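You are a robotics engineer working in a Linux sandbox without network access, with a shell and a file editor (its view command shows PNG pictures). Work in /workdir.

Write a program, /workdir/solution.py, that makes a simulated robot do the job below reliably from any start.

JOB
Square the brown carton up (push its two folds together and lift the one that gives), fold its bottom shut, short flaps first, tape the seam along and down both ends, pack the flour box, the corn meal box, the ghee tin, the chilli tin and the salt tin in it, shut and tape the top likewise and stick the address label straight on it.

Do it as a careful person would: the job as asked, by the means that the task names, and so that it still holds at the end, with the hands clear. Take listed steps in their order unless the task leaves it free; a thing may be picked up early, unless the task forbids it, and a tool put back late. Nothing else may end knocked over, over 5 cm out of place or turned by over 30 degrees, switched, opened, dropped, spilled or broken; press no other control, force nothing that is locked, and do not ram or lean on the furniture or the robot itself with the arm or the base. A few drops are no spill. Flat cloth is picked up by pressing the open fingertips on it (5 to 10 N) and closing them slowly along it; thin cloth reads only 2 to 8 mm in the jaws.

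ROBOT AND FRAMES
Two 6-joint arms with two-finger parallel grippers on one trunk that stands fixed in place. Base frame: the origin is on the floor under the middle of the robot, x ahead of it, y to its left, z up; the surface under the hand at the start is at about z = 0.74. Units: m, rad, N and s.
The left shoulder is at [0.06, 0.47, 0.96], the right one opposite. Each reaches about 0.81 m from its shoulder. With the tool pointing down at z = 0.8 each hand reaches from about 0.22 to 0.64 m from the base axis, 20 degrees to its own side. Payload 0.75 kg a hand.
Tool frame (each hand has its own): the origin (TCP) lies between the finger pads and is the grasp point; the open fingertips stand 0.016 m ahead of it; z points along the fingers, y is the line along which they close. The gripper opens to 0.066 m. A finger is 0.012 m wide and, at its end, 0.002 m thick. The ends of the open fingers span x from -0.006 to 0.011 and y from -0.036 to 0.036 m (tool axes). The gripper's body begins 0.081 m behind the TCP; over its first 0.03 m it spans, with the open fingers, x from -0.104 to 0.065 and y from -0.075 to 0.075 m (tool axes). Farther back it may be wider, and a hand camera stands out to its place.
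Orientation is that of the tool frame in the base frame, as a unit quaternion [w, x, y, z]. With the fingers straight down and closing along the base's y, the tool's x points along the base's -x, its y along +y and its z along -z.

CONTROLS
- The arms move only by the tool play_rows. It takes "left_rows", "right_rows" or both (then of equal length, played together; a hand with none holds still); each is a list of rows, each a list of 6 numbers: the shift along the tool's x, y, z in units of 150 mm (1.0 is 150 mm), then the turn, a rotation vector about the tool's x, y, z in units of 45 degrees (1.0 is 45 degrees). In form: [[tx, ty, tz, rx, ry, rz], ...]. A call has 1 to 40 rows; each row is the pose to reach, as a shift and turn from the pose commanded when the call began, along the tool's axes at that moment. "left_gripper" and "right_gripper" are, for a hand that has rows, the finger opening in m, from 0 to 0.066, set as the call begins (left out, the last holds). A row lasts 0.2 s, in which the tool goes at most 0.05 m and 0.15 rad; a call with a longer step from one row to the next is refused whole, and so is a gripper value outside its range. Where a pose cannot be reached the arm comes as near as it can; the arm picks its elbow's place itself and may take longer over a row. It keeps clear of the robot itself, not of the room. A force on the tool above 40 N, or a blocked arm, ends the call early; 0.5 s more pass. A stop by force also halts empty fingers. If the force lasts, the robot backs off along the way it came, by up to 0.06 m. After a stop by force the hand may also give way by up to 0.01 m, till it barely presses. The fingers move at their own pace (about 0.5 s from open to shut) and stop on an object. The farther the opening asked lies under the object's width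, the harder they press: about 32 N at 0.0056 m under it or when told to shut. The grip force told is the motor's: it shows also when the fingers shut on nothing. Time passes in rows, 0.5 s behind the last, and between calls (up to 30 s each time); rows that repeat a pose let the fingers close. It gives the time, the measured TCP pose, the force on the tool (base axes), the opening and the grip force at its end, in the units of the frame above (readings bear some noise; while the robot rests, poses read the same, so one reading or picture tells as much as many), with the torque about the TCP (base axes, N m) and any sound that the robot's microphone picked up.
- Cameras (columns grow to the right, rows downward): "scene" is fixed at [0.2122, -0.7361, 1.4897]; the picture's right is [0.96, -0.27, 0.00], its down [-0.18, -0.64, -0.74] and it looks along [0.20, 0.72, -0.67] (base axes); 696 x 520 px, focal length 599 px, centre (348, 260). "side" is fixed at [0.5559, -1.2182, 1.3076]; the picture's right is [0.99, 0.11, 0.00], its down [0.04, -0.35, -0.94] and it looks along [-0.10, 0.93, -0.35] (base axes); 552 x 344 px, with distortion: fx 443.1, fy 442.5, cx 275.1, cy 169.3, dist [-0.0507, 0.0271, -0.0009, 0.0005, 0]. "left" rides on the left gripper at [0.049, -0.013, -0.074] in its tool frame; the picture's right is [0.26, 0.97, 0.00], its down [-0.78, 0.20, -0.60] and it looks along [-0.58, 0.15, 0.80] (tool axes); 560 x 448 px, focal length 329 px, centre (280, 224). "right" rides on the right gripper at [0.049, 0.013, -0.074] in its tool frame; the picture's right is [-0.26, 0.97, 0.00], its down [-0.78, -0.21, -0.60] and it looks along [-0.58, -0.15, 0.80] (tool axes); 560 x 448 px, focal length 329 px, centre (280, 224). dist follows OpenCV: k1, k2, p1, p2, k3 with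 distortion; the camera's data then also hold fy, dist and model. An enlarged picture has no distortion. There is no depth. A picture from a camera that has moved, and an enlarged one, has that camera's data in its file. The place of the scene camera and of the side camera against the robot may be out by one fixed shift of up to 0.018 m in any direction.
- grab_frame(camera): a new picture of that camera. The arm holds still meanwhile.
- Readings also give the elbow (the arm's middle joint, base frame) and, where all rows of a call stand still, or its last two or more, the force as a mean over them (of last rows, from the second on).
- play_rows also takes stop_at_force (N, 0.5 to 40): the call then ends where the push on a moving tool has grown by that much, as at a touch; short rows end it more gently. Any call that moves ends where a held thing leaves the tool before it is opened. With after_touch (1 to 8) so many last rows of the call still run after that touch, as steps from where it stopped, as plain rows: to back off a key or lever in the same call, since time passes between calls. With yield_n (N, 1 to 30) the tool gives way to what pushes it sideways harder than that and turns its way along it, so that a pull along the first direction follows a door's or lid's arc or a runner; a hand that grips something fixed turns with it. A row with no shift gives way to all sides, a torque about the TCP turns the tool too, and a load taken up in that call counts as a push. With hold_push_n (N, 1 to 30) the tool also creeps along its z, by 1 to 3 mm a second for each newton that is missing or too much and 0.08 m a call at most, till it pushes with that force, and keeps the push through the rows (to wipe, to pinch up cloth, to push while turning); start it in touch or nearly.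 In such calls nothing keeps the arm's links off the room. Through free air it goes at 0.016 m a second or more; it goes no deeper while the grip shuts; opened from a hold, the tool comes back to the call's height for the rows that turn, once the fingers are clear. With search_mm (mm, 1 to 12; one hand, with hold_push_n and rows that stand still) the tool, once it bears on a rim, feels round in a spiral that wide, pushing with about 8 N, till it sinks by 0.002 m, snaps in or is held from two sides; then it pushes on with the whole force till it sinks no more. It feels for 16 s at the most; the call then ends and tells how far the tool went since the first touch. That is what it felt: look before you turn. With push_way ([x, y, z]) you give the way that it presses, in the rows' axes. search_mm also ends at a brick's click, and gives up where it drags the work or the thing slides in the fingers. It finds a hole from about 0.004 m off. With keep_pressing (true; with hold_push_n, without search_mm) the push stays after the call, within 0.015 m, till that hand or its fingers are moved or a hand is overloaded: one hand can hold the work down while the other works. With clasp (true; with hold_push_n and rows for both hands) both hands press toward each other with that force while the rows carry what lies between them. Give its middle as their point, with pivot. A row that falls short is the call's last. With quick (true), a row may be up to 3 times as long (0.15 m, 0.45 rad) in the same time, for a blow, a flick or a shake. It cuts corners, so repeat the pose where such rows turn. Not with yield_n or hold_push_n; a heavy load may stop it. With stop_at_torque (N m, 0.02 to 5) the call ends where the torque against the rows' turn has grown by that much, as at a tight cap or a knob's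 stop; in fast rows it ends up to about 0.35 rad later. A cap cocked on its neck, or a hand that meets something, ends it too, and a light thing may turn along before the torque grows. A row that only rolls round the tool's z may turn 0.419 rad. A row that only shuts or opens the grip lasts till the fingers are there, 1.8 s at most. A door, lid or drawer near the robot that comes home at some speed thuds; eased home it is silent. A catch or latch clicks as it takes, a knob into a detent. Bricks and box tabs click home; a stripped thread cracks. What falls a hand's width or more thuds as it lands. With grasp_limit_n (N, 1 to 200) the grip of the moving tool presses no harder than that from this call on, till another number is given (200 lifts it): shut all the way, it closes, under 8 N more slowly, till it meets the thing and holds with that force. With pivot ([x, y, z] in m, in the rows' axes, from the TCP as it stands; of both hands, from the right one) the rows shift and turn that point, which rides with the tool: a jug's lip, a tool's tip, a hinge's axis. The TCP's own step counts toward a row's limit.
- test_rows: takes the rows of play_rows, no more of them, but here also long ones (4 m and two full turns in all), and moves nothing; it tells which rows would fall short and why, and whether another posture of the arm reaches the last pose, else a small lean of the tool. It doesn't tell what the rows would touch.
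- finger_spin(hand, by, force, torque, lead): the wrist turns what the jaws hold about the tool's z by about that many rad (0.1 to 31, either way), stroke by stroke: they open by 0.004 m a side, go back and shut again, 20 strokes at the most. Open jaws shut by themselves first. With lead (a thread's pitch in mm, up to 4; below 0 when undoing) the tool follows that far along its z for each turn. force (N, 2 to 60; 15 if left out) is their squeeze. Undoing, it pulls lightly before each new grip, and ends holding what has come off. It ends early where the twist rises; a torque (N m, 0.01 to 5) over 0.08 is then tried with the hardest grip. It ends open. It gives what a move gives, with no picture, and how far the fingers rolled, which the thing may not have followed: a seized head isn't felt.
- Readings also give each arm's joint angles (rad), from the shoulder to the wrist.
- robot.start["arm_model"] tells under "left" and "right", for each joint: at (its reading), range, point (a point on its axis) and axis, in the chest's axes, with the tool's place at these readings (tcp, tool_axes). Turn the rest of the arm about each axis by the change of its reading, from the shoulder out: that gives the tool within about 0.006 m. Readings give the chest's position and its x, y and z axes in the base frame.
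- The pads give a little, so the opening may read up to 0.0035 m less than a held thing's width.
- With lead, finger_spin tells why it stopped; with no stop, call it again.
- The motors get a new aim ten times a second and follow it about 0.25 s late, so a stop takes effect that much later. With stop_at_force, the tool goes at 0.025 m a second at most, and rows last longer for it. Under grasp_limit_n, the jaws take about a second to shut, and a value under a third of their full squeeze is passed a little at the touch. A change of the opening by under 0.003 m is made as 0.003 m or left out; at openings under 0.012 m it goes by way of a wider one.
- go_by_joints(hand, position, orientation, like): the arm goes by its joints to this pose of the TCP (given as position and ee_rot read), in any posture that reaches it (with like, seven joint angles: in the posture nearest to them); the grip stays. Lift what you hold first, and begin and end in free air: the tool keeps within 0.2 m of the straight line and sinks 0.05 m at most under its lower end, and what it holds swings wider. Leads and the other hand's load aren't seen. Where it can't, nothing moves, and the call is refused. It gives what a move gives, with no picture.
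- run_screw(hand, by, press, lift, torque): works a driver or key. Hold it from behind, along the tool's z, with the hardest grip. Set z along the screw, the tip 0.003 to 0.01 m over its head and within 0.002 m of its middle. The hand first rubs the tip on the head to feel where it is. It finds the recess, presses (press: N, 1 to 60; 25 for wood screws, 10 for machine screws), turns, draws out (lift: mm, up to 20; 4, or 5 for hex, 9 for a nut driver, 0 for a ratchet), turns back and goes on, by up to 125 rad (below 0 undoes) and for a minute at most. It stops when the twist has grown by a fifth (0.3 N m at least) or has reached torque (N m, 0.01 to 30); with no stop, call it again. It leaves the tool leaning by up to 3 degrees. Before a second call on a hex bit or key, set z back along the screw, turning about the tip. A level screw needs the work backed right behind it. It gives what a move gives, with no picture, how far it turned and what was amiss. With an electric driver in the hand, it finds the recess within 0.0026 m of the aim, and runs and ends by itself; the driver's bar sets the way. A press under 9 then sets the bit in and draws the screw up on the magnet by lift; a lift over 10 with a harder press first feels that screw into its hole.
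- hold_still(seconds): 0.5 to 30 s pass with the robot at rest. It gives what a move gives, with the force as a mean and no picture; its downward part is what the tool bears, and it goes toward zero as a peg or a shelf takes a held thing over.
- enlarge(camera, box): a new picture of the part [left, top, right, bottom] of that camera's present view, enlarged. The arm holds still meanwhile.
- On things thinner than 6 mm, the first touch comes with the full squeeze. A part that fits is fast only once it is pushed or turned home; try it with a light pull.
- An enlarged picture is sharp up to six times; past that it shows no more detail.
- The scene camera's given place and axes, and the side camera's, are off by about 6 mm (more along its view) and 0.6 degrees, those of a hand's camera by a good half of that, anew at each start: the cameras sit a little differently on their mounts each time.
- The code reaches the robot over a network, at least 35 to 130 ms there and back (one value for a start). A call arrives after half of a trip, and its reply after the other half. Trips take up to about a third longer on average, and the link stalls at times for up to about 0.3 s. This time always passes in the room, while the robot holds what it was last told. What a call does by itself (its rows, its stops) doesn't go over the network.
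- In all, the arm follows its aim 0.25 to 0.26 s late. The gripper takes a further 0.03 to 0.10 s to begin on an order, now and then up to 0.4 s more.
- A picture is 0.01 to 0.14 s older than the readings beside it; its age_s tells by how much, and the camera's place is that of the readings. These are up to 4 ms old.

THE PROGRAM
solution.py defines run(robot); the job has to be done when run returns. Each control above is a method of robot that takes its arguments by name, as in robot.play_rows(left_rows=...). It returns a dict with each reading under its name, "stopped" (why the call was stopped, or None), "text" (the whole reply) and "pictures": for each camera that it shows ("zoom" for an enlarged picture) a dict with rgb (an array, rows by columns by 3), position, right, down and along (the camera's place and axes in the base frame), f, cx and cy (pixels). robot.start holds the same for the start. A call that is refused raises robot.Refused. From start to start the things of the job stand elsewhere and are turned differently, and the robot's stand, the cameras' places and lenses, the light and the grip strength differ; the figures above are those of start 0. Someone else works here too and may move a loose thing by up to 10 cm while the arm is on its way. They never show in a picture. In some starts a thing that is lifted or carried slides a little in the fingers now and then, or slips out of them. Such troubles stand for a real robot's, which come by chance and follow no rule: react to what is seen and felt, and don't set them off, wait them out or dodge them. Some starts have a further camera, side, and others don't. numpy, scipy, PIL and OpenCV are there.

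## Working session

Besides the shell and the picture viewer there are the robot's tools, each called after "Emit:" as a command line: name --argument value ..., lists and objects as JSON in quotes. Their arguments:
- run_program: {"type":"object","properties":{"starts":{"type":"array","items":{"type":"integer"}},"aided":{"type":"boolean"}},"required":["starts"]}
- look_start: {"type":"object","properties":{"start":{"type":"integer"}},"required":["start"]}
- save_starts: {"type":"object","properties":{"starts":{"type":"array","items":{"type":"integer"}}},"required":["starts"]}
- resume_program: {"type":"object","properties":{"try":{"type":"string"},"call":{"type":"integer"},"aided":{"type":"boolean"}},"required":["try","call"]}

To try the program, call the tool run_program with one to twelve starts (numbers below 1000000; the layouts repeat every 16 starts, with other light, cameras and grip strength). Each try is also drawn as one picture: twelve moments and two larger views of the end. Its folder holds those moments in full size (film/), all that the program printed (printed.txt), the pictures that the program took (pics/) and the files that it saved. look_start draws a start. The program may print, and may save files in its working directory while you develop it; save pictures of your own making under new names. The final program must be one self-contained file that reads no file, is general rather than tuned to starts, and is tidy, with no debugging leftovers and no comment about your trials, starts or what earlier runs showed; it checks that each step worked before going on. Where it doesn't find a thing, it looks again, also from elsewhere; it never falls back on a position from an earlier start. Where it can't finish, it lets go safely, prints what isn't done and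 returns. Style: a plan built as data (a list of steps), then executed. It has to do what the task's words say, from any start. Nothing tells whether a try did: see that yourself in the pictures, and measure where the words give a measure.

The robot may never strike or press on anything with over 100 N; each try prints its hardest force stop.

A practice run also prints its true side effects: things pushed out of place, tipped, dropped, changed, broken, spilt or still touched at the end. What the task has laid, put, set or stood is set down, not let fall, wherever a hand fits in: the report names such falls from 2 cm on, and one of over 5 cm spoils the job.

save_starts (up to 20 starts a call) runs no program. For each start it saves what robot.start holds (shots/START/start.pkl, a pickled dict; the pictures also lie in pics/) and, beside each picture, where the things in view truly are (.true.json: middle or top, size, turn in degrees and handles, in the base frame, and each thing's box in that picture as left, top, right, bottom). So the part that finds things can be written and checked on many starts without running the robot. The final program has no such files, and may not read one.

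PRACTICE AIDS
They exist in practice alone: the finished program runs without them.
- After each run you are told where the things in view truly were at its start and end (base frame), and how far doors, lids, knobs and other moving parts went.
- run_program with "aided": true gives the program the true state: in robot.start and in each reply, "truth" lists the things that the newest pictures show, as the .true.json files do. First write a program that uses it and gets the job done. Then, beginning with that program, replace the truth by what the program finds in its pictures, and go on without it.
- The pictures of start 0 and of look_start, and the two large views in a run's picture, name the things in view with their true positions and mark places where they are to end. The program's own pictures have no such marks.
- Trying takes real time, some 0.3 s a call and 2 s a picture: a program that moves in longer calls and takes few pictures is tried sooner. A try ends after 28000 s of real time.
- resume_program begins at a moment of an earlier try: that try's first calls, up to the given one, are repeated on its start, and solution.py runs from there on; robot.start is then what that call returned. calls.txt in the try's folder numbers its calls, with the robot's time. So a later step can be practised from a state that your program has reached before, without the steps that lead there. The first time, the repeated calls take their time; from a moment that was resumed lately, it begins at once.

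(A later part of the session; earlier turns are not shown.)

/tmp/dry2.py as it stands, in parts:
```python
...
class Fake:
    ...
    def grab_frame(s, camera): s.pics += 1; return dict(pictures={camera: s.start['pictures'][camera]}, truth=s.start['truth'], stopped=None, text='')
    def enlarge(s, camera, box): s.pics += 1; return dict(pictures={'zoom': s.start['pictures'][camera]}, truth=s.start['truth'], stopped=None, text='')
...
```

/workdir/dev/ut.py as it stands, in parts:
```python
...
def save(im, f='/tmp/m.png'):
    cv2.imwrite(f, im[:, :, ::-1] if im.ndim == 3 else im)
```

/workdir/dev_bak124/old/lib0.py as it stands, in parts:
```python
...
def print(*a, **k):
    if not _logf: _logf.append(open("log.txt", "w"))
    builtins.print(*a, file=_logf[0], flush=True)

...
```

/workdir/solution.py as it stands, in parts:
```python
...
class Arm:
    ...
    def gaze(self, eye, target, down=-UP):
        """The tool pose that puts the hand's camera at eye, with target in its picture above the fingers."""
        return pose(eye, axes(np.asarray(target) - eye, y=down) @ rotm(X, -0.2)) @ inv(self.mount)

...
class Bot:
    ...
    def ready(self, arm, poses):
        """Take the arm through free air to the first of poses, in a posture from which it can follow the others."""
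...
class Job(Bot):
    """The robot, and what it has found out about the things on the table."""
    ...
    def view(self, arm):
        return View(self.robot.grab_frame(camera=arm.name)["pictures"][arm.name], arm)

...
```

```bash
cd /workdir; sed -n 330,560p solution.py; sed -n '/^PLAN/,$p' solution.py
```

```text
        return sounds

    def tell(self, arm, T, q):
        """Command the pose T outright, in the posture q."""
        x, y, z, w = Rotation.from_matrix(T[:3, :3]).as_quat()
        like = np.insert(q, 2, 0.0).tolist()
        try:
            self.took(self.robot.go_by_joints(hand=arm.name, position=T[:3, 3].tolist(), orientation=[w, x, y, z], like=like))
        except self.robot.Refused:
            return False
        arm.cmd = T
        return not self.last["stopped"]

    def anchor(self, arm):
        """Make the arm's command the one that keeps it where it is, after it has fallen short."""
        slack = arm.slack
        arm.rebase()
        arm.slack = slack
        arm.cmd = arm.advance(arm.aim, arm.push)
        self.tell(arm, arm.cmd, arm.q)

    def change_posture(self, arm, q_goal):
        """Go to q_goal by rows, but by the joints where the wrist passes through its stretched position."""
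        way, side = arm.route(q_goal), np.sign(arm.q_aim[4])
        before = [q for q in way if q[4] * side > 0.25 or q_goal[4] * side > 0]
        after = [q for q in way[len(before):] if q[4] * side < -0.25] or way[len(before):][-1:]
        if before and self.move({arm: [arm.fk(q)[0] for q in before]}, step=0.04, turn=0.14):
            return
        if after:
            arm.q_aim = after[0]
            if not self.tell(arm, arm.advance(arm.fk(after[0])[0], arm.push), after[0]):
                return self.anchor(arm)
            self.move({arm: [arm.fk(q)[0] for q in after]}, step=0.04, turn=0.14)

    def ready(self, arm, poses):
        """Take the arm through free air to the first of poses, in a posture from which it can follow the others."""
        arm.trim, poses = np.zeros(3), [arm.drawn_in(T) for T in poses]
        for attempt in range(3):
            if attempt and arm.tips[2] < TABLE + 0.2:
                self.move({arm: shifted(arm.aim, 0.06 * UP)})
            if arm.room(arm.q_aim, poses) > 0.15:
                self.move({arm: poses[0]}, step=0.04, turn=0.13)
            else:
                scored = [(min(arm.room(q, poses), 0.3) - 0.03 * np.abs(q - arm.q).sum(), tuple(q)) for q in arm.postures(poses[0])]
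                if not scored or max(scored)[0] < -0.5:
                    break
                self.change_posture(arm, np.array(max(scored)[1]))
            if apart(arm.T, arm.aim)[0] > 0.025:
                self.anchor(arm)
            arm.q_aim = arm.ik(arm.aim, arm.q)[0]
            if apart(arm.aim, poses[0])[0] < 0.001 and arm.room(arm.q_aim, poses) > 0:
                return
        raise Trouble(f"the {arm.name} arm cannot reach its work")

    def settle(self, *arms):
        """Make up, in the moves that follow, for how far these hands rest from their aims in free air."""
        for arm in arms:
            arm.trim = np.clip(arm.trim + arm.lag, -0.02, 0.02)

    def move(self, ways, grips=None, pushes=None, step=0.03, turn=0.11, rest=0, **options):
        """Take each arm in ways through its poses, together. Returns why it was stopped, or None."""
        grips, pushes = grips or {}, pushes or {}
        ways = {arm: [arm.drawn_in(T) for T in np.reshape(w, (-1, 4, 4))] for arm, w in ways.items()}
        for arm in list(grips) + list(pushes):
            ways.setdefault(arm, [arm.aim])
        legs = max(len(w) for w in ways.values())
        ways = {arm: [arm.aim] + w + [w[-1]] * (legs - len(w)) for arm, w in ways.items()}
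        aims = {arm: [] for arm in ways}
        for i in range(legs):
            spans = [apart(w[i], w[i + 1]) for w in ways.values()]
            n = max(1, *(math.ceil(max(d / step, a / turn)) for d, a in spans))
            for arm, w in ways.items():
                aims[arm] += [arm.drawn_in(blend(w[i], w[i + 1], (j + 1) / n)) for j in range(n)]
        cmds = {}
        for arm, poses in aims.items():
            first, last = arm.push, np.asarray(pushes.get(arm, np.zeros(3)), float)
            cmds[arm] = [arm.cmd] + [arm.advance(T, first + (last - first) * (j + 1) / len(poses)) for j, T in enumerate(poses)]
        rows = {arm: [] for arm in ways}
        for i in range(len(next(iter(aims.values())))):
            spans = [apart(c[i], c[i + 1]) for c in cmds.values()]
            n = max(1, *(math.ceil(max(d / min(0.048, step + 0.008), a / 0.145)) for d, a in spans))
            for arm, c in cmds.items():
                rows[arm] += [blend(c[i], c[i + 1], (j + 1) / n) for j in range(n)]
        for arm in rows:
            rows[arm] += rows[arm][-1:] * rest
        for i in range(0, len(next(iter(rows.values()))), 40):
            call = dict(options)
            for arm, poses in rows.items():
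                steps = [inv(arm.cmd) @ T for T in poses[i:i + 40]]
                call[arm.name + "_rows"] = [np.r_[D[:3, 3] / 0.15, rotvec(D[:3, :3]) / (math.pi / 4)].tolist() for D in steps]
                arm.cmd = poses[i:i + 40][-1]
                if i == 0 and arm in grips:
                    call[arm.name + "_gripper"] = float(grips[arm])
            stopped = self.took(self.robot.play_rows(**call))["stopped"]
            if stopped or "out of reach" in self.last["text"]:
                for arm in rows:
                    (Arm.rebase if stopped else self.anchor)(arm)
                return stopped or "out of reach"
        return None


# ---------------------------------------------------------------- pictures

def ramp(v, low, high):
    return np.clip((v - low) / (high - low), 0, 1)


class View:
    """A picture, its colours measured against grey, and its camera."""

    def __init__(self, picture, arm=None):
        self.rgb, self.arm = picture["rgb"], arm
        self.camera = camera_pose(picture)
        self.f, self.centre = picture["f"], np.array([picture["cx"], picture["cy"]])
        if arm is not None:
            self.reading, self.q, self.mount = arm.reading, arm.q, inv(arm.reading) @ self.camera
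            self.camera = self.placed(arm.offset, arm.lens)
        smooth = cv2.GaussianBlur(self.rgb.astype(np.float32), (0, 0), 0.8)
        r, g, b = np.moveaxis(np.log(smooth + 8), 2, 0)
        light, warm, green = smooth.mean(2), r - b, g - (r + b) / 2
        grey = (np.abs(warm - 0.03) < 0.2) & (np.abs(green) < 0.08) & (light > 70) & (light < 240)
        usual = [np.median(v[grey]) for v in (light, warm, green)] if grey.sum() > 500 else [130.0, 0.0, 0.0]
        self.light, self.warm, self.green = light / usual[0], warm - usual[1], green - usual[2]
        dark = (self.light < 0.55) & (np.abs(self.warm) < 0.17) & (np.abs(self.green) < 0.08) | (smooth.max(2) < 0.38 * usual[0])
        self.hidden = cv2.dilate(cv2.morphologyEx(dark.astype(np.uint8), cv2.MORPH_OPEN, np.ones((7, 7))), np.ones((7, 7)))

    def placed(self, offset, lens):
        """The pose of a hand's camera if the joints' readings and its mount are out by so much."""
        return self.arm.corrected(self.reading, self.q, offset) @ twist(lens) @ self.mount

    def colour(self, name):
        """How much (0 to 1) each pixel has of this colour."""
        w, g = self.warm, self.green
        if name == "brown":
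            return ramp(w, 0.12, 0.42) * ramp(g + 0.06 * w, -0.06, -0.02) * ramp(0.25 * w - g, -0.05, -0.01)
        if name == "orange":
            return ramp(w, 0.66, 0.9) * ramp(g, -0.08, -0.03) * ramp(0.26 * w - g, -0.02, 0.03)
        if name == "red":
            return ramp(w, 0.15, 0.55) * ramp(-g - 0.15 * w, -0.02, 0.04)
        if name == "yellow":
            return ramp(w, 0.3, 0.9) * ramp(g - 0.25 * w, -0.02, 0.03)
        if name == "blue":
            return ramp(-w, 0.12, 0.45) * ramp(-g, -0.25, -0.15)
        if name == "green":
            return ramp(g - 1.2 * np.maximum(w, 0), 0.1, 0.3)
        coarse = cv2.resize(self.light, None, fx=0.125, fy=0.125, interpolation=cv2.INTER_AREA)
        n = 1 + 2 * math.ceil(0.006 * self.f / max(self.camera[2, 3] - TABLE - 0.06, 0.1))
        filled = cv2.morphologyEx(coarse, cv2.MORPH_CLOSE, np.ones((5, 5)))
        around = cv2.dilate(cv2.morphologyEx(filled, cv2.MORPH_OPEN, cv2.getStructuringElement(cv2.MORPH_ELLIPSE, (n, n))),
                            np.ones((5, 5)))
        around = cv2.resize(np.maximum(around, 0.9), self.light.shape[::-1])
        return ramp(self.light / around, 1.0, 1.3) * ramp(-np.hypot(w, g), -0.35, -0.25)

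    def pixels(self, points, camera=None):
        p = at(inv(self.camera if camera is None else camera), points)
        return self.centre + self.f * p[..., :2] / np.maximum(p[..., 2:], 0.02)

    def ground(self, pixels, z):
        """Where the rays through these pixels meet the height z."""
        u = (np.asarray(pixels, float) - self.centre) / self.f
        d = np.concatenate([u, np.ones_like(u[..., :1])], -1) @ self.camera[:3, :3].T
        return self.camera[:3, 3] + d * (z - self.camera[2, 3]) / np.minimum(d[..., 2:], -1e-3)

    def sample(self, image, pixels, outside=0.0):
        u = np.asarray(pixels, np.float32)
        values = map_coordinates(image, [u[..., 1].ravel(), u[..., 0].ravel()], np.float32, order=1, cval=outside)
        return values.reshape(u.shape[:-1])

    def cover(self, solids, shrink=1, camera=None):
        """The picture of convex solids, and the pixels of their corners."""
        image = np.zeros([n // shrink for n in self.rgb.shape[:2]], np.uint8)
        u = self.pixels(np.concatenate(solids), camera)
        fixed = np.round(np.clip((u + 0.5) / shrink - 0.5, -4000, 4000) * 8).astype(np.int32)
        for corners in np.split(fixed, np.cumsum([len(solid) for solid in solids])[:-1]):
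            cv2.fillConvexPoly(image, cv2.convexHull(corners), 1, shift=3)
        return image, u

    def outline(self, solids, camera=None, spacing=5):
        """Points along the outline of convex solids: the two corners that each lies between, its share, its normal."""
        cover, u = self.cover(solids, 1, camera)
        rims, first = [], 0
        for solid in solids:
            hull = first + cv2.convexHull(u[first:first + len(solid)].astype(np.float32), returnPoints=False)[:, 0]
            rims += zip(hull, np.roll(hull, -1))
            first += len(solid)
        rows = []
        for i, j in rims:
            length = np.linalg.norm(u[j] - u[i])
            n = min(200, int(length / spacing + 0.7))
            rows += [(i, j, (k + 0.5) / n, (u[j, 1] - u[i, 1]) / length, (u[i, 0] - u[j, 0]) / length) for k in range(n)]
        rows = np.array(rows).reshape(-1, 5)
        i, j, t, normal = rows[:, 0].astype(int), rows[:, 1].astype(int), rows[:, 2:3], rows[:, 3:]
        p = u[i] * (1 - t) + u[j] * t
        free = sum(self.sample(cover, p + d * normal, 1) for d in (1.8, 4.5)) < 0.5
        free &= self.sample(cover, p - 3 * normal) > 0.5
        return i[free], j[free], t[free], normal[free]

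    def edges(self, mask, points, normals, reach):
        """How far along each normal the mask ends, how sharply, and whether that place can be seen."""
        d = np.arange(-reach - 3, reach + 4)
        line = points[:, None] + d[:, None] * normals[:, None]
        profile, blind = self.sample(mask, line), self.sample(self.hidden, line, 1) > 0
        part = lambda v, k: v[:, 3 + k:v.shape[1] - 3 + k]
        fall = sum(w * (part(profile, -k) - part(profile, k)) for k, w in ((1, 0.4), (2, 0.35), (3, 0.25)))
        fall[part(blind, 0) | part(blind, 2) | part(blind, -2)] = 0
        best = np.argmax(fall * (1 - 0.4 * (d[3:-3] / reach) ** 2), 1)
        a, b, c = (fall[np.arange(len(best)), np.clip(best + k, 0, 2 * reach)] for k in (-1, 0, 1))
        fine = np.clip(0.5 * (a - c) / np.minimum(a - 2 * b + c, -1e-3), -0.5, 0.5)
        return best - reach + fine, b, ~blind[:, reach + 3]


def fit(shape, guess, doubt, views, masks, reaches=(14, 10, 7, 5, 4, 4), cameras=None, start=None):
    """Adjust the values of a shape till its outline lies on the masks' edges; doubt is how far each may be from guess.

    Returns the values, the share of the visible outline that lies on an edge, and the number of such points."""
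    guess, doubt = np.array(guess, float), np.array(doubt, float)
    cameras = cameras or (lambda values: [view.camera for view in views])
    x = guess if start is None else np.array(start, float)
    for reach in reaches:
        solids, places = shape(x), cameras(x)
        varied = [(np.concatenate(shape(x + d)), cameras(x + d)) for d in 1e-3 * np.diag(doubt)]
        slopes, offsets, weights, visible = [], [], [], 0
        for k, (view, mask) in enumerate(zip(views, masks)):
            i, j, t, normal = view.outline(solids, places[k])
            u = np.array([view.pixels(corners, moved[k]) for corners, moved in [(np.concatenate(solids), places)] + varied])
            p = u[:, i] * (1 - t) + u[:, j] * t
            offset, sharpness, seen = view.edges(mask, p[0], normal, reach)
            slopes.append(1e3 * ((p[1:] - p[0]) * normal).sum(2).T)
            offsets.append(offset)
            weights.append(ramp(sharpness, 0.15, 0.45))
            visible += seen.sum()
PLAN, at the end of this file, lists the steps, each with the check that has to hold before the next one begins.
"""

import collections
import contextlib
import copy
import itertools
import math

import cv2
import numpy as np
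from scipy.ndimage import map_coordinates
from scipy.spatial.transform import Rotation

rad = math.radians
X, Y, UP = np.eye(3)
TABLE = 0.74
TIP = 0.016


class Trouble(Exception):
    """A step did not work and cannot be mended."""


class Snag(Trouble):
    """A hand or the tape gun did not run as it should; it can be tried again."""


# ---------------------------------------------------------------- geometry

def unit(v):
    v = np.asarray(v, float)
    return v / np.linalg.norm(v)


def heading(angle):
    return np.array([math.cos(angle), math.sin(angle), 0.0])


def wrap(angle, period=2 * math.pi):
    return (angle + period / 2) % period - period / 2


def rotm(axis, angle):
    x, y, z = unit(axis)
    K = np.array([[0, -z, y], [z, 0, -x], [-y, x, 0]])
    return np.eye(3) + math.sin(angle) * K + (1 - math.cos(angle)) * K @ K


def rotvec(R):
    return Rotation.from_matrix(R).as_rotvec()


def pose(p, R=None):
    T = np.eye(4)
    T[:3, 3] = p
    if R is not None:
        T[:3, :3] = R
    return T


def level(p, yaw):
    return pose(p, rotm(UP, yaw))


def inv(T):
    return pose(-T[:3, :3].T @ T[:3, 3], T[:3, :3].T)


def at(T, p):
    return np.asarray(p, float) @ T[:3, :3].T + T[:3, 3]


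def axes(z, y=None, x=None):
    """The rotation with this z axis whose y (or x) axis lies nearest to the one given."""
    z = unit(z)
    if y is not None:
        y = unit(np.asarray(y, float) - z * np.dot(y, z))
        return np.column_stack([np.cross(y, z), y, z])
    x = unit(np.asarray(x, float) - z * np.dot(x, z))
    return np.column_stack([x, np.cross(z, x), z])


def slant(degrees, toward):
    """The direction that leans so far from straight down toward a level one."""
    return -UP * math.cos(rad(degrees)) + np.asarray(toward) * math.sin(rad(degrees))
< truncated lines 318-2101 >
...ob.move({L: [B @ over_seam(top, 0.03, 0.06), B @ over_seam(top, 0.07, 0.12), B @ shifted(over_seam(top, 0.08, 0.12), -0.16 * Y)]})
    job.ready(L, [B @ shifted(beside_seam(top, 0.06), -0.04 * Y), B @ beside_seam(top, 0)])
    job.move({L: B @ beside_seam(top, 0.03)}, grips={L: 0.05})
    job.move({L: B @ beside_seam(top, 0.004)}, pushes={L: -16 * UP}, step=0.01)
    stretches = (roll_to(job, s) for s in (-0.004, 0.052, 0.11))
    return all("snap" not in sounds and rips(sounds) for sounds in stretches)


def down_the_near_end(job):
    """Lift the roller over the near edge and roll it down the wall."""
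    run_gun(job, [on_seam(0.116, 0.008)])
    run_gun(job, [on_near_end(0.02, 0.008), on_near_end(-0.009, 0.012)], step=0.012)
    job.settle(job.R)
    sounds = "".join(run_gun(job, [on_near_end(-0.009)], -force) for force in (2, 3.5, 5, 6))
    return rips(sounds + run_gun(job, [on_near_end(-0.047)], -6, 0, 0.002)) > 1


def hold_flaps(job):
    """Press both long flaps down, with the left hand's fingers astride the seam."""
    L, B, top = job.L, job.box, job.top
    job.ready(L, [B @ over_seam(top, 0.1), B @ over_seam(top, 0)])
    job.move({L: B @ over_seam(top, 0.07)}, grips={L: 0.066})
    job.settle(L)
    job.move({L: B @ over_seam(top, 0.013)}, pushes={L: -8 * UP}, step=0.01)
    job.move({}, grips={L: 0.035}, pushes={L: -8 * UP}, rest=1)
    job.move({L: B @ over_seam(top, 0.004)}, pushes={L: -20 * UP}, step=0.01, rest=1)


def tape(job):
    """Hold the long flaps down, run the gun up the far end, along the seam and down the near end, and pull it off there."""
    L, R = job.L, job.R
    box = watch_box(job, job.views[0])
    job.lid, job.unbroken = job.top, False
    if not take_gun(job, [job.box @ gun_at(job.top, *place) @ SAGGED for place in GUN_PLACES]):
        return choose_sites(job)
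    right = box()[:3, 1]
    hold_flaps(job)
    job.listen()
    with contextlib.suppress(Snag):
        job.unbroken = all(stroke(job) for stroke in (up_the_far_end, onto_the_lid, along_the_seam, down_the_near_end))
    off = shifted(R.aim, -0.003 * R.push)
    job.move({R: off}, step=0.008)
    for _ in range(3):
        if not job.move({R: [shifted(off, 0.13 * right + 0.02 * UP), shifted(off, 0.2 * right + 0.15 * UP)]}, step=0.02):
            break
    job.move({L: shifted(L.aim, 0.006 * UP)})
    job.move({L: [shifted(L.aim, 0.04 * UP), shifted(L.aim, 0.09 * UP - 0.1 * right)]}, grips={L: 0.066})
    put_gun_back(job)


def taped(job):
    """Whether the tape was heard to come off in one piece from end to end, and is seen all along the seam, redder than the board."""
    seen = False
    points = np.array([np.linspace([-0.095, y, job.top], [0.095, y, job.top], 20) for y in (-0.008, 0.008)])
    for view in job.views:
        left, middle, right = (view.sample(view.warm, view.pixels(at(job.box, points + aside * Y))) for aside in (-0.052, 0, 0.052))
        seen |= middle > np.maximum(left, right) + 0.1
    return job.unbroken and seen.mean(1).min() > 0.88 and job.flaps[:2].min() > 70


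def tape_bottom(job):
    shift_box(job, "bottom", TAPING[HIGH])
    tape(job)
    measure_box(job, job.box, 90, 90)


def tape_top(job):
    shift_box(job, "top", TAPING[LOW])
    tape(job)
    measure_box(job, job.box, 90, 90)


# ---------------------------------------------------------------- turning over and packing

def tip_over(job):
    """Tip the box onto its far end between both hands."""
    shift_box(job, "bottom", TAPING[HIGH])
    B = job.box
    way = [B @ on_end(angle, height)
           for angle, height in ((0, 0.1), (0, 0.125), (20, 0.15), (45, 0.16), (70, 0.15), (90, 0.125), (90, 0.1086))]
    held = clasp(job, at_wall, way, 0.042)
    measure(job, *likeliest_first(held, on_its_end(shifted(B, -0.0275 * B[:3, 0])), standing(B, 90, 90, False)))


def set_upright(job):
    """Take the box by a flap and bring it from its end onto its bottom."""
    B, goal = job.box, job.sites["packing"]
    E = shifted(B, 0.0275 * B[:3, 0]) @ on_end(90, 0.1086)
    job.park(job.L)
    held = carry_by_flap(job, job.R, ON_SHORT_FLAP, [E] + tumbling(E, goal @ OVERTURNED, 0.0894))
    measure(job, *likeliest_first(held, standing(goal, 0, 0, True), on_its_end(B)))


def splay(job, kind):
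    """Bend a pair of the top's flaps outward, so that they leave room for the hand."""
    B, arms = job.box, job.arms
    place = lambda arm, angle, off=0.004: B @ inside_flap(kind, arm.side, angle, off)
    normal = lambda arm, angle: B[:3, :3] @ slant(90 + min(angle, -22), outward(kind, arm.side))
    for arm in arms:
        job.ready(arm, [shifted(place(arm, 0, 0.028), 0.07 * UP)] + [place(arm, a) for a in (0, -45, -102)])
    job.set_fingers({arm: 0.05 * (kind == "long") for arm in arms})
    job.move({arm: place(arm, 0, 0.028) for arm in arms})
    job.settle(*arms)
    follow(job, arms, [(-angle, more) for angle, more in FOLDING + [(102, 0)]], place, normal)
    job.move({arm: [place(arm, -80), place(arm, -50, 0.015), shifted(place(arm, -40, 0.02), 0.1 * UP)] for arm in arms}, step=0.02)
    job.move({}, grips={arm: 0.066 for arm in arms})


def open_wide(job):
    shift_box(job, "packing", PACKING)
    if job.flaps[:2].max() > -35:
        splay(job, "long")
        measure_box(job, job.box, -53, job.flaps[2:].mean())
    if job.flaps[2:].max() > -35:
        splay(job, "short")
        measure_box(job, job.box, -53, -53)


def lies_in_place(job, name):
    """Whether one of the goods is seen where it was set down, from where the hand is or else from higher up."""
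    L, F = job.L, job.spots[name]
    return shows(name, job.view(L), F) or any(shows(name, job.look(L, F[:2, 3], lean), F) for lean in (5, 25))


def pack(job):
    """Stand the tins in the far half of the box, and lay the two boxes, one on the other, in its near half."""
    R, B = job.R, job.box
    job.ready(R, [R.gaze(np.array([max(B[0, 3] - 0.08, 0.25), B[1, 3] - 0.33, TABLE + 0.4]), B[:3, 3] + 0.08 * UP)])
    box = watch_box(job, job.view(R))
    boxes = sorted(GOODS[:2], key=lambda name: (name not in job.packed, np.linalg.norm(job.spots[name][:3, 3] - job.L.shoulder)))
    for name, (slot, lean) in zip([*GOODS[2:], *boxes], SLOTS):
        if name in job.packed:
            continue
        if job.spots[name][0, 3] < PLATFORM + 0.09:
            rim = at(job.box, rim_points(0.33, 0.27))
            set_aside(job, name, rim, rim)
        transfer(job, name, lambda F: box() @ slot, lean, 0.2)
        if not lies_in_place(job, name):
            break
        job.packed.add(name)
    measure_box(job, job.box, -53, -53)


SHUTTING_TOP = [(-50, 0), (-36, 1), (-22, 1), (-8, 1), (4, 0), (16, 0), (28, 0), (40, 0), (52, 0), (64, 0), (77, 0), (90, 0)]


def come_behind(job, arms, kind, gap):
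    """Bring hands to the outside of splayed top flaps. Returns where they are to be, by angle."""
    B = job.box
    place = lambda arm, angle, off=0.005: B @ top_flap(kind, arm.side, angle, off)
    for arm in arms:
        job.ready(arm, [above(arm, place(arm, -56, 0.025), 0.1)] + [place(arm, a) for a in (-56, 0, 45, 95)])
    job.set_fingers({arm: gap for arm in arms})
    job.move({arm: place(arm, -56, 0.025) for arm in arms}, rest=1)
    job.settle(*arms)
    return place


def leave_flaps(job, place):
    job.move({arm: [place(arm, 70), place(arm, 40, 0.02), shifted(place(arm, 30, 0.03), 0.1 * UP)] for arm in job.arms}, step=0.02)
    job.move({}, grips={arm: 0.066 for arm in job.arms})


def fold_top_short(job):
    push = inward(job.box, "short")
    place = come_behind(job, job.arms, "short", 0)
    force = follow(job, job.arms, SHUTTING_TOP + [(97, 0)], place, push)
    follow(job, [job.R], [(110, 0), (125, 0)], place, push, force)
    job.wait(10)
    leave_flaps(job, place)
    measure_box(job, job.box, -53, 60)


def hold_short_flaps(job):
    """Press both short flaps down with the left hand. Returns its way off them."""
    L, B = job.L, job.box
    press = lambda s, z: B @ presser(yaw_of(B), s, z)
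    job.ready(L, [press(-0.046, 0.12), press(-0.046, 0.04), press(-0.046, -0.02)])
    job.set_fingers({L: 0})
    job.move({L: press(-0.046, 0.052)})
    job.settle(L)
    for s, z, force in ((-0.046, 0.025, 2), (-0.046, 0.01, 5), (-0.048, -0.004, 7), (-0.05, -0.01, 9)):
        job.move({L: press(s, z)}, pushes={L: -force * UP}, step=0.01)
    return [shifted(press(-0.05, 0.02), -0.005 * B[:3, 1]), shifted(press(-0.05, 0.12), -0.04 * B[:3, 1])]


def fold_top_long(job):
    """Hold the short flaps down while the right long flap comes over them, then fold the left one."""
    L, R, B = job.L, job.R, job.box
    push = inward(B, "long")
    job.ready(R, [B @ shifted(top_flap("long", -1, -56, 0.025), 0.1 * UP)])
    way_off = hold_short_flaps(job) if job.flaps[:2].max() < 0 else [L.aim]
    place = come_behind(job, [R], "long", 0.04)
    force = follow(job, [R], SHUTTING_TOP[:5] + [(14, 0), (24, 0), (33, 0), (42, 0)], place, push)
    job.move({L: way_off}, step=0.015)
    follow(job, [R], SHUTTING_TOP[8:], place, push, force)
    job.move({}, pushes={R: -12 * UP})
    come_behind(job, [L], "long", 0.04)
    follow(job, [L], SHUTTING_TOP + [(90, 0)], place, push)
    job.wait(10)
    leave_flaps(job, place)
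    measure_box(job, B, 45, 90)


# ---------------------------------------------------------------- the label

def reach_label(job):
    """Bring the right hand near the label's free end, and see that it is still there. Returns the label's frame."""
    R = job.R
    for _ in range(3):
        seen = seek(job, "label")
        F = level(seen[:3, 3] + THINGS["label"].size[2] * UP, wrap(yaw_of(seen), math.pi))
        job.ready(R, [backed(F @ ON_LABEL, 0.07), F @ ON_LABEL, shifted(F @ ON_LABEL, 0.04 * UP), F @ OVER_FEEDER])
        if track("label", job.view(R), seen) is not None:
            return F
        job.move({R: above(R, R.aim, 0.1)})
    raise Trouble("the label was lost from sight")


def take_label(job):
    """Pinch the label's free end and peel it off its feeder."""
    R, F = job.R, reach_label(job)
    T = F @ ON_LABEL
    job.move({R: backed(T, 0.03)}, grips={R: 0.035})
    job.settle(R)
    job.move({R: T}, step=0.01)
    job.move({}, grips={R: 0}, rest=4, grasp_limit_n=200)
    job.move({R: shifted(T, 0.03 * UP + 0.005 * F[:3, 0])}, step=0.005)
    job.move({R: F @ OVER_FEEDER}, step=0.012)


def stick_label(job):
    """Lay the label on the lid, far end first, and press it on all over."""
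    shift_box(job, "label", LABELLING)
    R, B = job.R, job.box
    job.park(job.L)
    take_label(job)
    job.ready(R, [B @ laying(50, 0.08), B @ laying(50), B @ laying(25), B @ laying(0)])
    job.move({R: B @ laying(50, 0.02)})
    job.settle(R)
    job.move({R: [B @ laying(angle) for angle in (50, 38, 25, 12)]}, step=0.008)
    job.move({R: B @ laying(0, 0.004)}, pushes={R: -2 * UP}, step=0.008)
    job.move({R: shifted(R.aim, 0.002 * UP)}, grips={R: 0.012}, rest=2)
    job.move({R: shifted(R.aim, 0.03 * B[:3, 0] + 0.006 * UP)}, step=0.006)
    job.move({R: shifted(R.aim, 0.02 * B[:3, 0] + 0.07 * UP)})
    job.ready(R, [B @ on_lid(-0.043, 0.06), B @ on_lid(0.043, 0)])
    job.move({R: B @ on_lid(-0.043, 0.025)}, grips={R: 0.02})
    job.settle(R)
    for s in (-0.043, -0.014, 0.014, 0.043):
        job.move({R: B @ on_lid(s, 0.02)})
        job.move({R: B @ on_lid(s, 0)}, pushes={R: -8 * UP}, step=0.008, rest=2)
        job.move({R: B @ on_lid(s, 0.02)}, step=0.012)
    job.move({R: B @ on_lid(0.043, 0.15)}, grips={R: 0.066})
    measure_box(job, B, 90, 90)


def labelled(job):
    """Whether the last pictures show the label lying on the lid, along the seam."""
    views = [seen_as("label", view)[0] for view in job.views]
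    masks = [ramp(-view.warm, -0.3, -0.15) for view in views]
    B, shape = job.box, placed([slab([0, 0, LOW], [0.114, 0.076, 0.0004])])
    x, share, _ = fit(shape, values_of(shifted(B, LABEL_ASIDE * B[:3, 1])), [0.02, 0.02, 0.2], views, masks, (14, 10, 7, 5, 4))
    return share > 0.45 and abs(wrap(x[2] - yaw_of(B))) < rad(10)


# ---------------------------------------------------------------- the plan

def stance(name):
    """A check that the carton, as last measured, is in this stance."""
    return lambda job: job.stance == name


def flaps(long=(-90, 120), short=(-90, 120)):
    """A check that the upper flaps, as last measured, lie within these ranges of angles."""
    return lambda job: all(low < angle < high for angle, (low, high) in zip(job.flaps, (long, long, short, short)))


def let_go(job):
    """Put the tape gun back, take the hands off whatever they touch, and park them."""
    if job.has_gun and holds_gun(job):
        job.move({job.R: shifted(job.R.aim, max(TABLE + 0.3 - job.R.tips[2], 0) * UP)}, step=0.02)
        put_gun_back(job)
    for arm in job.arms:
        arm.hold(None)
        job.move({arm: arm.aim}, grips={arm: min(arm.gap + 0.015, 0.066)}, rest=2)
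        job.move({arm: above(arm, arm.aim, max(TABLE + 0.28 - arm.tips[2], 0))}, step=0.02)
    job.park()


Step = collections.namedtuple("Step", "name act worked tries")
PLAN = [
    Step("find the carton", calibrate, stance("flat"), 3),
    Step("find the other things", survey, lambda job: len(job.spots) == len(THINGS), 1),
    Step("make room", make_room, lambda job: not in_the_way(job, -0.01), 2),
    Step("square the carton up", square_up, squared, 5),
    Step("stand it bottom up", stand_up, stance("bottom up"), 3),
    Step("fold the bottom's short flaps", fold_bottom_short, flaps(short=(50, 120)), 3),
    Step("fold the bottom's long flaps", fold_bottom_long, flaps(long=(30, 100), short=(50, 120)), 3),
    Step("tape the bottom", tape_bottom, taped, 5),
    Step("tip the box onto its end", tip_over, stance("on end"), 3),
    Step("stand it on its bottom", set_upright, stance("upright"), 3),
    Step("open its top wide", open_wide, flaps(long=(-90, -30), short=(-90, -30)), 3),
    Step("pack the goods", pack, lambda job: len(job.packed) == len(GOODS), 3),
    Step("fold the top's short flaps", fold_top_short, flaps(short=(20, 120)), 3),
    Step("fold the top's long flaps", fold_top_long, flaps(long=(25, 100), short=(20, 120)), 3),
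    Step("tape the top", tape_top, taped, 5),
    Step("stick the label on", stick_label, labelled, 2),
]


def carry_out(job, step):
    for attempt in range(step.tries):
        job.attempt = attempt
        try:
            step.act(job)
            if step.worked(job):
                return
        except Snag:
            back_off(job)
    raise Trouble("it did not come out right")


def run(robot):
    job, to_do = Job(robot), list(PLAN)
    try:
        while to_do:
            carry_out(job, to_do[0])
            to_do.pop(0)
        job.park()
    except (Trouble, robot.Refused) as trouble:
        with contextlib.suppress(Trouble, robot.Refused):
            let_go(job)
        print(f"Stopped: {trouble}. Not done: {'; '.join(step.name for step in to_do) or 'park the hands'}.")
```

```bash
cd /workdir; ls runs/126_start113; cat dev/farend.py; for s in 113 116 121 123; do echo == $s; ls runs/126_start$s | tr '\n' ' '; done; grep -h "brown carton" runs/126_start113/*.txt | head -20 | cut -c1-300
```

```text
calls.txt
film
film.png
pics
printed.txt
solution.py
import glob, json, sys, numpy as np
sys.path.insert(0,'dev')
from endsheet import crop, ends
from PIL import Image, ImageDraw
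for s in (113,116,121,123):
    x,y,a = ends[s]; n = -np.array([np.cos(np.radians(a)),np.sin(np.radians(a)),0]); p = np.array([x,y,0.82])+0.108*n
    for f in sorted(glob.glob(f'runs/126_start{s}/pics/*.png'))[-12:]:
        c = json.load(open(f[:-4]+'.json')); d = p-c['position']; z = d@c['along']
        u = c['cx']+c['f']*(d@c['right'])/z, c['cy']+c['f']*(d@c['down'])/z
        facing = -(d@n)/np.linalg.norm(d)
        if facing>-0.05: print(s,f.split('/')[-1],round(facing,2),np.round(u),round(z,2))
    for cam in ('scene','side'):
        for f in glob.glob(f'runs/126_start{s}/pics/000_{cam}.json'):
            c=json.load(open(f)); d=p-c['position']; print(s,cam,round(-(d@n)/np.linalg.norm(d),2))
    print(s, open(f'runs/126_start{s}/calls.txt').read().strip().split('\n')[-1])
sheet = Image.new('RGB',(1280,800))
for i,s in enumerate((113,116,121,123)):
    sheet.paste(Image.open(sorted(glob.glob(f'runs/126_start{s}/film/*.png'))[-1]).convert('RGB'),((i%2)*640,(i//2)*400))
sheet.save('check/four126.png')
== 113
calls.txt film film.png pics printed.txt solution.py == 116
calls.txt film film.png pics printed.txt solution.py == 121
calls.txt film film.png pics printed.txt solution.py == 123
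calls.txt film film.png pics printed.txt solution.py 
```

```bash
cd /workdir; cat dev/endsheet.py | head -30; grep -n "^class Job" -A75 solution.py | head -130; python3 - <<'E'
import json,glob
for s in (113,116,121,123):
    print(s, [f.split('/')[-1] for f in sorted(glob.glob(f'runs/126_start{s}/pics/000*'))])
E
```

```text
import glob, json, sys, numpy as np
from PIL import Image, ImageDraw
ends = {112:(.356,.033,159),113:(.376,.028,159),114:(.353,.045,166),115:(.37,.029,160),116:(.355,.032,160),117:(.368,.028,160),118:(.354,.03,160),119:(.365,.029,160),120:(.373,.023,160),121:(.362,.032,159),122:(.346,.012,151),123:(.37,.042,165)}
def crop(f, p, r=0.15, size=(320,256)):
    c = json.load(open(f[:-4]+'.json')); d = np.array(p)-c['position']; z = d@c['along']
    u = c['cx']+c['f']*(d@c['right'])/z, c['cy']+c['f']*(d@c['down'])/z; k = c['f']*r/z
    return Image.open(f).convert('RGB').crop([int(v) for v in (u[0]-k*1.25,u[1]-k,u[0]+k*1.25,u[1]+k)]).resize(size, Image.LANCZOS)
if __name__ == '__main__':
    sheet = Image.new('RGB',(320*6,256*4))
    for i,(s,(x,y,a)) in enumerate(ends.items()):
        P = sorted(glob.glob(f'runs/126_start{s}/pics/*.png'))
        for j,f in enumerate(P[-2:]):
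            im = crop(f,(x,y,0.80),0.13); ImageDraw.Draw(im).text((4,4),f'{s} {f.split("/")[-1]}',fill='yellow')
            sheet.paste(im,((i%3)*640+320*j,(i//3)*256))
    sheet.save('check/end126.png')
    sheet = Image.new('RGB',(400*4,300*3))
    for i,s in enumerate(ends):
        im = Image.open(sorted(glob.glob(f'runs/126_start{s}/film/*.png'))[-1]).convert('RGB')
        if i==0: print(im.size)
        im = im.resize((400,300),Image.LANCZOS); ImageDraw.Draw(im).text((4,4),str(s),fill='yellow'); sheet.paste(im,((i%4)*400,(i//4)*300))
    sheet.save('check/scene126.png')
746:class Job(Bot):
747-    """The robot, and what it has found out about the things on the table."""
748-
749-    def __init__(self, robot):
750-        super().__init__(robot)
751-        self.stance = self.box = self.shear = self.flaps = self.views = None
752-        self.near = self.far = None
753-        self.grip = self.gun_home = self.lid = None
754-        self.spots, self.sites, self.packed = {}, {}, set()
755-        self.unbroken = self.has_gun = False
756-        self.attempt = 0
757-
758-    @property
759-    def upright(self):
760-        return self.stance == "upright"
761-
762-    @property
763-    def top(self):
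764-        """The height of the standing box's lid over the table."""
765-        return LOW if self.upright else HIGH
766-
767-    def view(self, arm):
768-        return View(self.robot.grab_frame(camera=arm.name)["pictures"][arm.name], arm)
769-
770-    def aim_at(self, arm, target, lean=15, distance=0.36, swing=0):
771-        """The pose for a picture of target from the side of the arm's shoulder, or as near to that as the arm reaches."""
772-        target = np.array([*target[:2], TABLE + 0.02])
773-        for turn, more in itertools.product((swing, 0, 30, -30), (0, 10, -10, 20, -20, 30)):
774-            out = heading(math.atan2(*(target - arm.shoulder)[1::-1]) + rad(turn))
775-            T = arm.gaze(target - distance * slant(lean + more, out), target, -out)
776-            hand = at(T, HAND)
777-            if (0.25 < arm.span(T) < REACH and arm.elbow_out(T) < ELBOW_ROOM
778-                    and hand[:, 0].min() > 0.08 and hand[:, 1].max() < arm.wall - 0.02):
779-                return T
780-        return arm.park
781-
782-    def look(self, arm, target, *how):
783-        self.ready(arm, [self.aim_at(arm, target, *how)])
784-        return self.view(arm)
785-
786-    def park(self, *arms):
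787-        for arm in arms or self.arms:
788-            self.ready(arm, [arm.park])
789-
790-    def set_fingers(self, gaps):
791-        """Set the openings of empty hands at full pace, and wait till they are there."""
792-        self.move({}, grips=gaps, rest=1, grasp_limit_n=200)
793-
794-    def wait(self, seconds):
795-        self.took(self.robot.hold_still(seconds=seconds))
796-
797-
798-def cardboard(views):
799-    return [view.colour("brown") * (1 - view.colour("orange")) for view in views]
800-
801-
802-def spot_flat_carton(job):
803-    """Roughly where the flat carton lies, give or take a half turn."""
804-    views = []
805-    for arm in job.arms:
806-        views.append(job.look(arm, [0.42, 0.06 + 0.12 * job.attempt * arm.side], 25, 0.42))
807-        job.park(arm)
808-    masks = cardboard(views)
809-    seeds = [[*p, a] for p in blobs(views, masks, TABLE, 0.3) for a in np.radians(range(0, 180, 15))]
810-    return search(placed([FLAT.reshape(-1, 3)]), seeds, [0.02, 0.02, 0.1], views, masks)[:1]
811-
812-
813-def varied_looks(arm, target, count=7):
814-    """Poses that show target and differ in their joint angles as much as can be."""
815-    found = []
816-    for x, y, z, roll in itertools.product((0.24, 0.33, 0.42), (-0.06, 0.06, 0.18, 0.3), (1.08, 1.15), range(-120, 121, 40)):
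817-        T = arm.gaze(np.array([x, target[1] + arm.side * y, z]), target, -heading(rad(roll)))
818-        hand = at(T, HAND)
819-        if (hand[:, 2].min() > 0.93 and 0.15 < hand[:, 0].min() and hand[:, 0].max() < target[0] + 0.1
820-                and arm.span(T) < REACH and arm.elbow_out(T) < ELBOW_ROOM):
821-            q, miss = arm.ik(T, [0.8, 0.3, 1.3, 0, 1.3, 0.5], 20)
113 ['000_left.json', '000_left.png', '000_right.json', '000_right.png', '000_scene.json', '000_scene.png', '000_side.json', '000_side.png']
116 ['000_left.json', '000_left.png', '000_right.json', '000_right.png', '000_scene.json', '000_scene.png', '000_side.json', '000_side.png']
121 ['000_left.json', '000_left.png', '000_right.json', '000_right.png', '000_scene.json', '000_scene.png', '000_side.json', '000_side.png']
123 ['000_left.json', '000_left.png', '000_right.json', '000_right.png', '000_scene.json', '000_scene.png', '000_side.json', '000_side.png']
```

```bash
cd /workdir; cat > dev/probe_far.py <<'E'


def run(robot):
    wall = np.array([0.467, -0.005, 0.81])
    for cam in ("side", "scene"):
        try:
            p = robot.grab_frame(camera=cam)["pictures"][cam]
            d = wall - p["position"]; z = d @ p["along"]
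            u, v, k = p["cx"] + p["f"] * (d @ p["right"]) / z, p["cy"] + p["f"] * (d @ p["down"]) / z, p["f"] * 0.13 / z
            robot.enlarge(camera=cam, box=[int(u - 1.25 * k), int(v - k), int(u + 1.25 * k), int(v + k)])
        except Exception as e:
            print(cam, e)
    start = dict(robot.start)
    start["pictures"] = {**start.get("pictures", {}), **robot.grab_frame(camera="left")["pictures"], **robot.grab_frame(camera="right")["pictures"]}
    if "arm_model" not in start:
        print("no arm model", list(start))
        return
    robot.start = start
    job = Job(robot)
    for eye in ([0.58, -0.2, 0.98], [0.55, -0.24, 0.98], [0.52, -0.26, 1.0]):
        try:
            job.ready(job.R, [job.R.gaze(np.array(eye), wall)])
            job.view(job.R)
            print("looked from", job.R.T[:3, 3])
            break
        except Trouble as t:
            print(eye, t)
E
cat dev/final_v2.py dev/probe_far.py > solution.py; python3 -c "import solution"
```

```text
(no output)
```

Emit:
resume_program --try "126_start113" --call 688

```text
start 113: the program ran to its end; ended at 1360 s after 8 calls; force stops 0; side effects: none; picture: runs/127_start113/film.png
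truly, at the start (base frame, m): brown carton middle [0.376, 0.085, 0.742], turned -91.0 degrees; flour box middle [0.62, 0.308, 0.761], turned -93.0 degrees; brown carton inside top [0.332, 0.086, 0.818], turned -91.0 degrees; corn meal box middle [0.731, 0.37, 0.761], turned 6.0 degrees; ghee tin middle [0.624, 0.458, 0.761], turned 84.0 degrees; chilli tin middle [0.559, 0.208, 0.758], turned 151.0 degrees; salt tin middle [0.461, 0.404, 0.758], turned -81.0 degrees; address label middle [0.534, -0.435, 0.815], turned -112.0 degrees; brown carton back wall middle [0.375, -0.065, 0.751], turned to 178.0 degrees (shut 90.0, open 0.0); brown carton back bottom flap middle [0.286, -0.064, 0.751], turned to 0.0 degrees (shut 90.0, open 0.0); brown carton right wall middle [0.374, -0.095, 0.744], turned to 2.0 degrees (shut 90.0, open 0.0); brown carton right bottom flap middle [0.289, -0.094, 0.744], turned to -0.0 degrees (shut 90.0, open 0.0); brown carton back top flap middle [0.463, -0.066, 0.751], turned to 0.0 degrees (shut 90.0, open 0.0); brown carton right top flap middle [0.459, -0.096, 0.744], turned to -0.0 degrees (shut 90.0, open 0.0); brown carton front bottom flap middle [0.287, 0.086, 0.742], turned to 0.0 degrees (shut 90.0, open 0.0); brown carton left wall middle [0.377, 0.115, 0.748], turned to 2.0 degrees (shut 90.0, open 0.0)
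truly, at the end (base frame, m): brown carton middle [0.349, -0.044, 0.792], turned 159.0 degrees; address label middle [0.359, 0.001, 0.845], turned -112.0 degrees; red tape gun middle [0.484, -0.257, 0.769], turned 3.0 degrees; brown carton left top flap middle [0.437, 0.004, 0.839], turned to 90.0 degrees (shut 90.0, open 0.0); brown carton left wall middle [0.474, -0.009, 0.792], turned to 87.9 degrees (shut 90.0, open 0.0); brown carton front top flap middle [0.362, -0.008, 0.843], turned to 90.3 degrees (shut 90.0, open 0.0); brown carton back top flap middle [0.385, 0.066, 0.843], turned to 90.3 degrees (shut 90.0, open 0.0); brown carton front bottom flap middle [0.362, -0.008, 0.742], turned to 90.0 degrees (shut 90.0, open 0.0); label feeder middle [0.558, -0.445, 0.777], turned -112.0 degrees; carton leaflet middle [0.754, 0.031, 0.873], turned -89.0 degrees; brown carton right top flap middle [0.31, 0.055, 0.839], turned to 90.0 degrees (shut 90.0, open 0.0); brown carton back wall middle [0.399, 0.102, 0.792], turned to 92.1 degrees (shut 90.0, open 0.0); brown carton right wall middle [0.274, 0.067, 0.792], turned to 87.9 degrees (shut 90.0, open 0.0)
truly, parts that move: brown carton back wall turns from 90 (shut) to 0 (open) degrees: 178 at the start, 45 to 178 on the way, 92.1 at the end; brown carton back bottom flap turns from 90 (shut) to 0 (open) degrees: 0 at the start, -2.1 to 90.3 on the way, 90 at the end; brown carton right wall turns from 90 (shut) to 0 (open) degrees: 2 at the start, 2 to 135 on the way, 87.9 at the end; brown carton right bottom flap turns from 90 (shut) to 0 (open) degrees: -0 at the start, -0 to 148.8 on the way, 89.7 at the end; brown carton back top flap turns from 90 (shut) to 0 (open) degrees: 0 at the start, -104.5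 to 90.3 on the way, 90.3 at the end; brown carton right top flap turns from 90 (shut) to 0 (open) degrees: -0 at the start, -101.6 to 95.3 on the way, 90 at the end; brown carton front bottom flap turns from 90 (shut) to 0 (open) degrees: 0 at the start, 0 to 90.3 on the way, 90 at the end; brown carton left wall turns from 90 (shut) to 0 (open) degrees: 2 at the start, 2 to 97.4 on the way, 87.9 at the end
[0.58, -0.2, 0.98] the right arm cannot reach its work
looked from [ 0.5292 -0.1777  0.92  ]
```

```bash
cd /workdir; ls runs/127_start113/pics; python3 - <<'E'
import glob
from PIL import Image
P=sorted(glob.glob('runs/127_start113/pics/*.png'))
P=[p for p in P if 'zoom' in p]+[P[-1]]
sheet=Image.new('RGB',(560*len(P),448))
for i,p in enumerate(P): sheet.paste(Image.open(p).convert('RGB').resize((560,448)),(560*i,0))
sheet.save('check/far113.png'); print(P)
E
```

```text
748_side.json
748_side.png
749_zoom.json
749_zoom.png
750_scene.json
750_scene.png
751_zoom.json
751_zoom.png
752_left.json
752_left.png
753_right.json
753_right.png
755_right.json
755_right.png
['runs/127_start113/pics/749_zoom.png', 'runs/127_start113/pics/751_zoom.png', 'runs/127_start113/pics/755_right.png']
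```

View /workdir/check/far113.png

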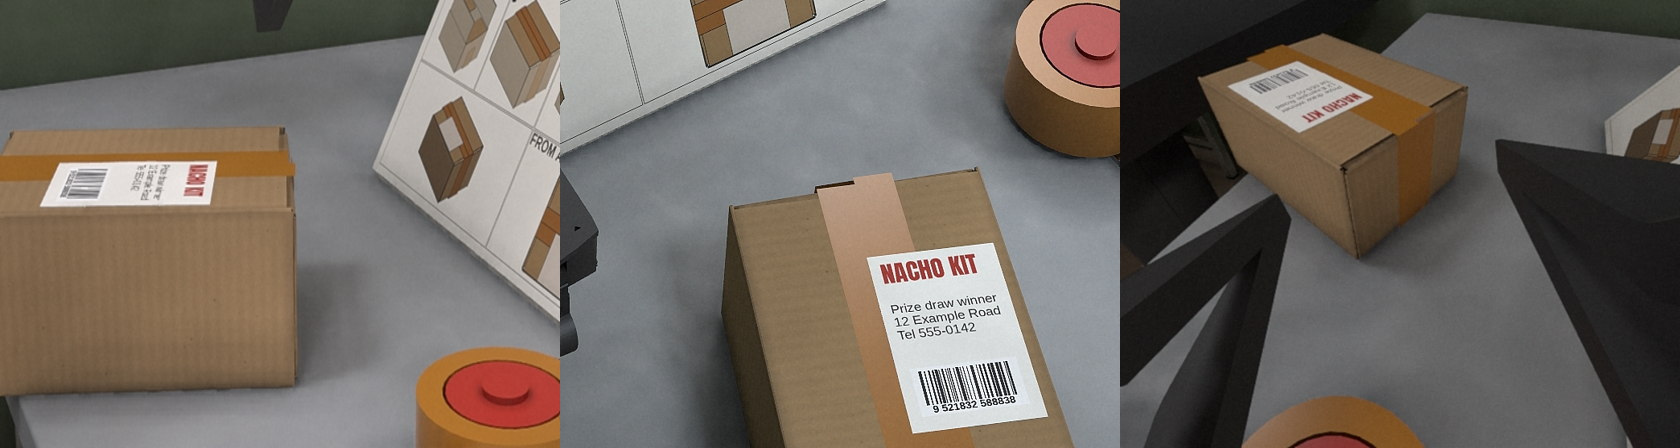

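Emit:
resume_program --try "126_start116" --call 735

```text
start 116: the program ran to its end; ended at 1513 s after 8 calls; force stops 0; side effects: none; picture: runs/128_start116/film.png
truly, at the start (base frame, m): brown carton middle [0.47, 0.155, 0.742], turned -90.0 degrees; flour box middle [0.654, 0.399, 0.761], turned -104.0 degrees; brown carton inside top [0.425, 0.155, 0.818], turned -90.0 degrees; corn meal box middle [0.58, 0.515, 0.761], turned 138.0 degrees; ghee tin middle [0.398, 0.312, 0.761], turned 114.0 degrees; chilli tin middle [0.397, 0.517, 0.758], turned 169.0 degrees; salt tin middle [0.622, 0.294, 0.758], turned -123.0 degrees; address label middle [0.575, -0.36, 0.815], turned -90.0 degrees; brown carton back bottom flap middle [0.381, 0.005, 0.751], turned to 0.0 degrees (shut 90.0, open 0.0); brown carton right bottom flap middle [0.385, -0.025, 0.744], turned to -0.0 degrees (shut 90.0, open 0.0); brown carton front bottom flap middle [0.381, 0.155, 0.742], turned to 0.0 degrees (shut 90.0, open 0.0); brown carton back wall middle [0.47, 0.005, 0.751], turned to 178.0 degrees (shut 90.0, open 0.0); brown carton left bottom flap middle [0.385, 0.185, 0.748], turned to 0.0 degrees (shut 90.0, open 0.0); brown carton right wall middle [0.47, -0.025, 0.744], turned to 2.0 degrees (shut 90.0, open 0.0); brown carton left wall middle [0.47, 0.185, 0.748], turned to 2.0 degrees (shut 90.0, open 0.0); brown carton back top flap middle [0.559, 0.005, 0.751], turned to 0.0 degrees (shut 90.0, open 0.0)
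truly, at the end (base frame, m): brown carton middle [0.328, -0.04, 0.792], turned 160.0 degrees; address label middle [0.338, 0.001, 0.845], turned -110.0 degrees; red tape gun middle [0.486, -0.2, 0.769], turned 10.0 degrees; brown carton left wall middle [0.453, -0.004, 0.792], turned to 88.1 degrees (shut 90.0, open 0.0); brown carton left top flap middle [0.417, 0.008, 0.839], turned to 89.9 degrees (shut 90.0, open 0.0); label feeder middle [0.601, -0.36, 0.777], turned -90.0 degrees; brown carton front top flap middle [0.341, -0.004, 0.843], turned to 90.2 degrees (shut 90.0, open 0.0); brown carton back top flap middle [0.363, 0.07, 0.843], turned to 90.2 degrees (shut 90.0, open 0.0); brown carton front bottom flap middle [0.341, -0.004, 0.742], turned to 90.0 degrees (shut 90.0, open 0.0); brown carton back wall middle [0.377, 0.106, 0.792], turned to 91.9 degrees (shut 90.0, open 0.0); brown carton right top flap middle [0.288, 0.057, 0.839], turned to 89.9 degrees (shut 90.0, open 0.0); brown carton right wall middle [0.252, 0.07, 0.792], turned to 88.1 degrees (shut 90.0, open 0.0); carton leaflet middle [0.774, 0.08, 0.873], turned -90.0 degrees
truly, parts that move: brown carton back bottom flap turns from 90 (shut) to 0 (open) degrees: 0 at the start, -1.9 to 90.4 on the way, 90 at the end; brown carton right bottom flap turns from 90 (shut) to 0 (open) degrees: -0 at the start, -0 to 149.6 on the way, 89.7 at the end; brown carton front bottom flap turns from 90 (shut) to 0 (open) degrees: 0 at the start, 0 to 90.4 on the way, 90 at the end; brown carton back wall turns from 90 (shut) to 0 (open) degrees: 178 at the start, 45 to 178 on the way, 91.9 at the end; brown carton left bottom flap turns from 90 (shut) to 0 (open) degrees: 0 at the start, 0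 to 149.6 on the way, 89.7 at the end; brown carton right wall turns from 90 (shut) to 0 (open) degrees: 2 at the start, 2 to 135 on the way, 88.1 at the end; brown carton left wall turns from 90 (shut) to 0 (open) degrees: 2 at the start, 2 to 98 on the way, 88.1 at the end; brown carton back top flap turns from 90 (shut) to 0 (open) degrees: 0 at the start, -105.8 to 90.3 on the way, 90.2 at the end
[0.58, -0.2, 0.98] the right arm cannot reach its work
looked from [ 0.5299 -0.173   0.9227]
```

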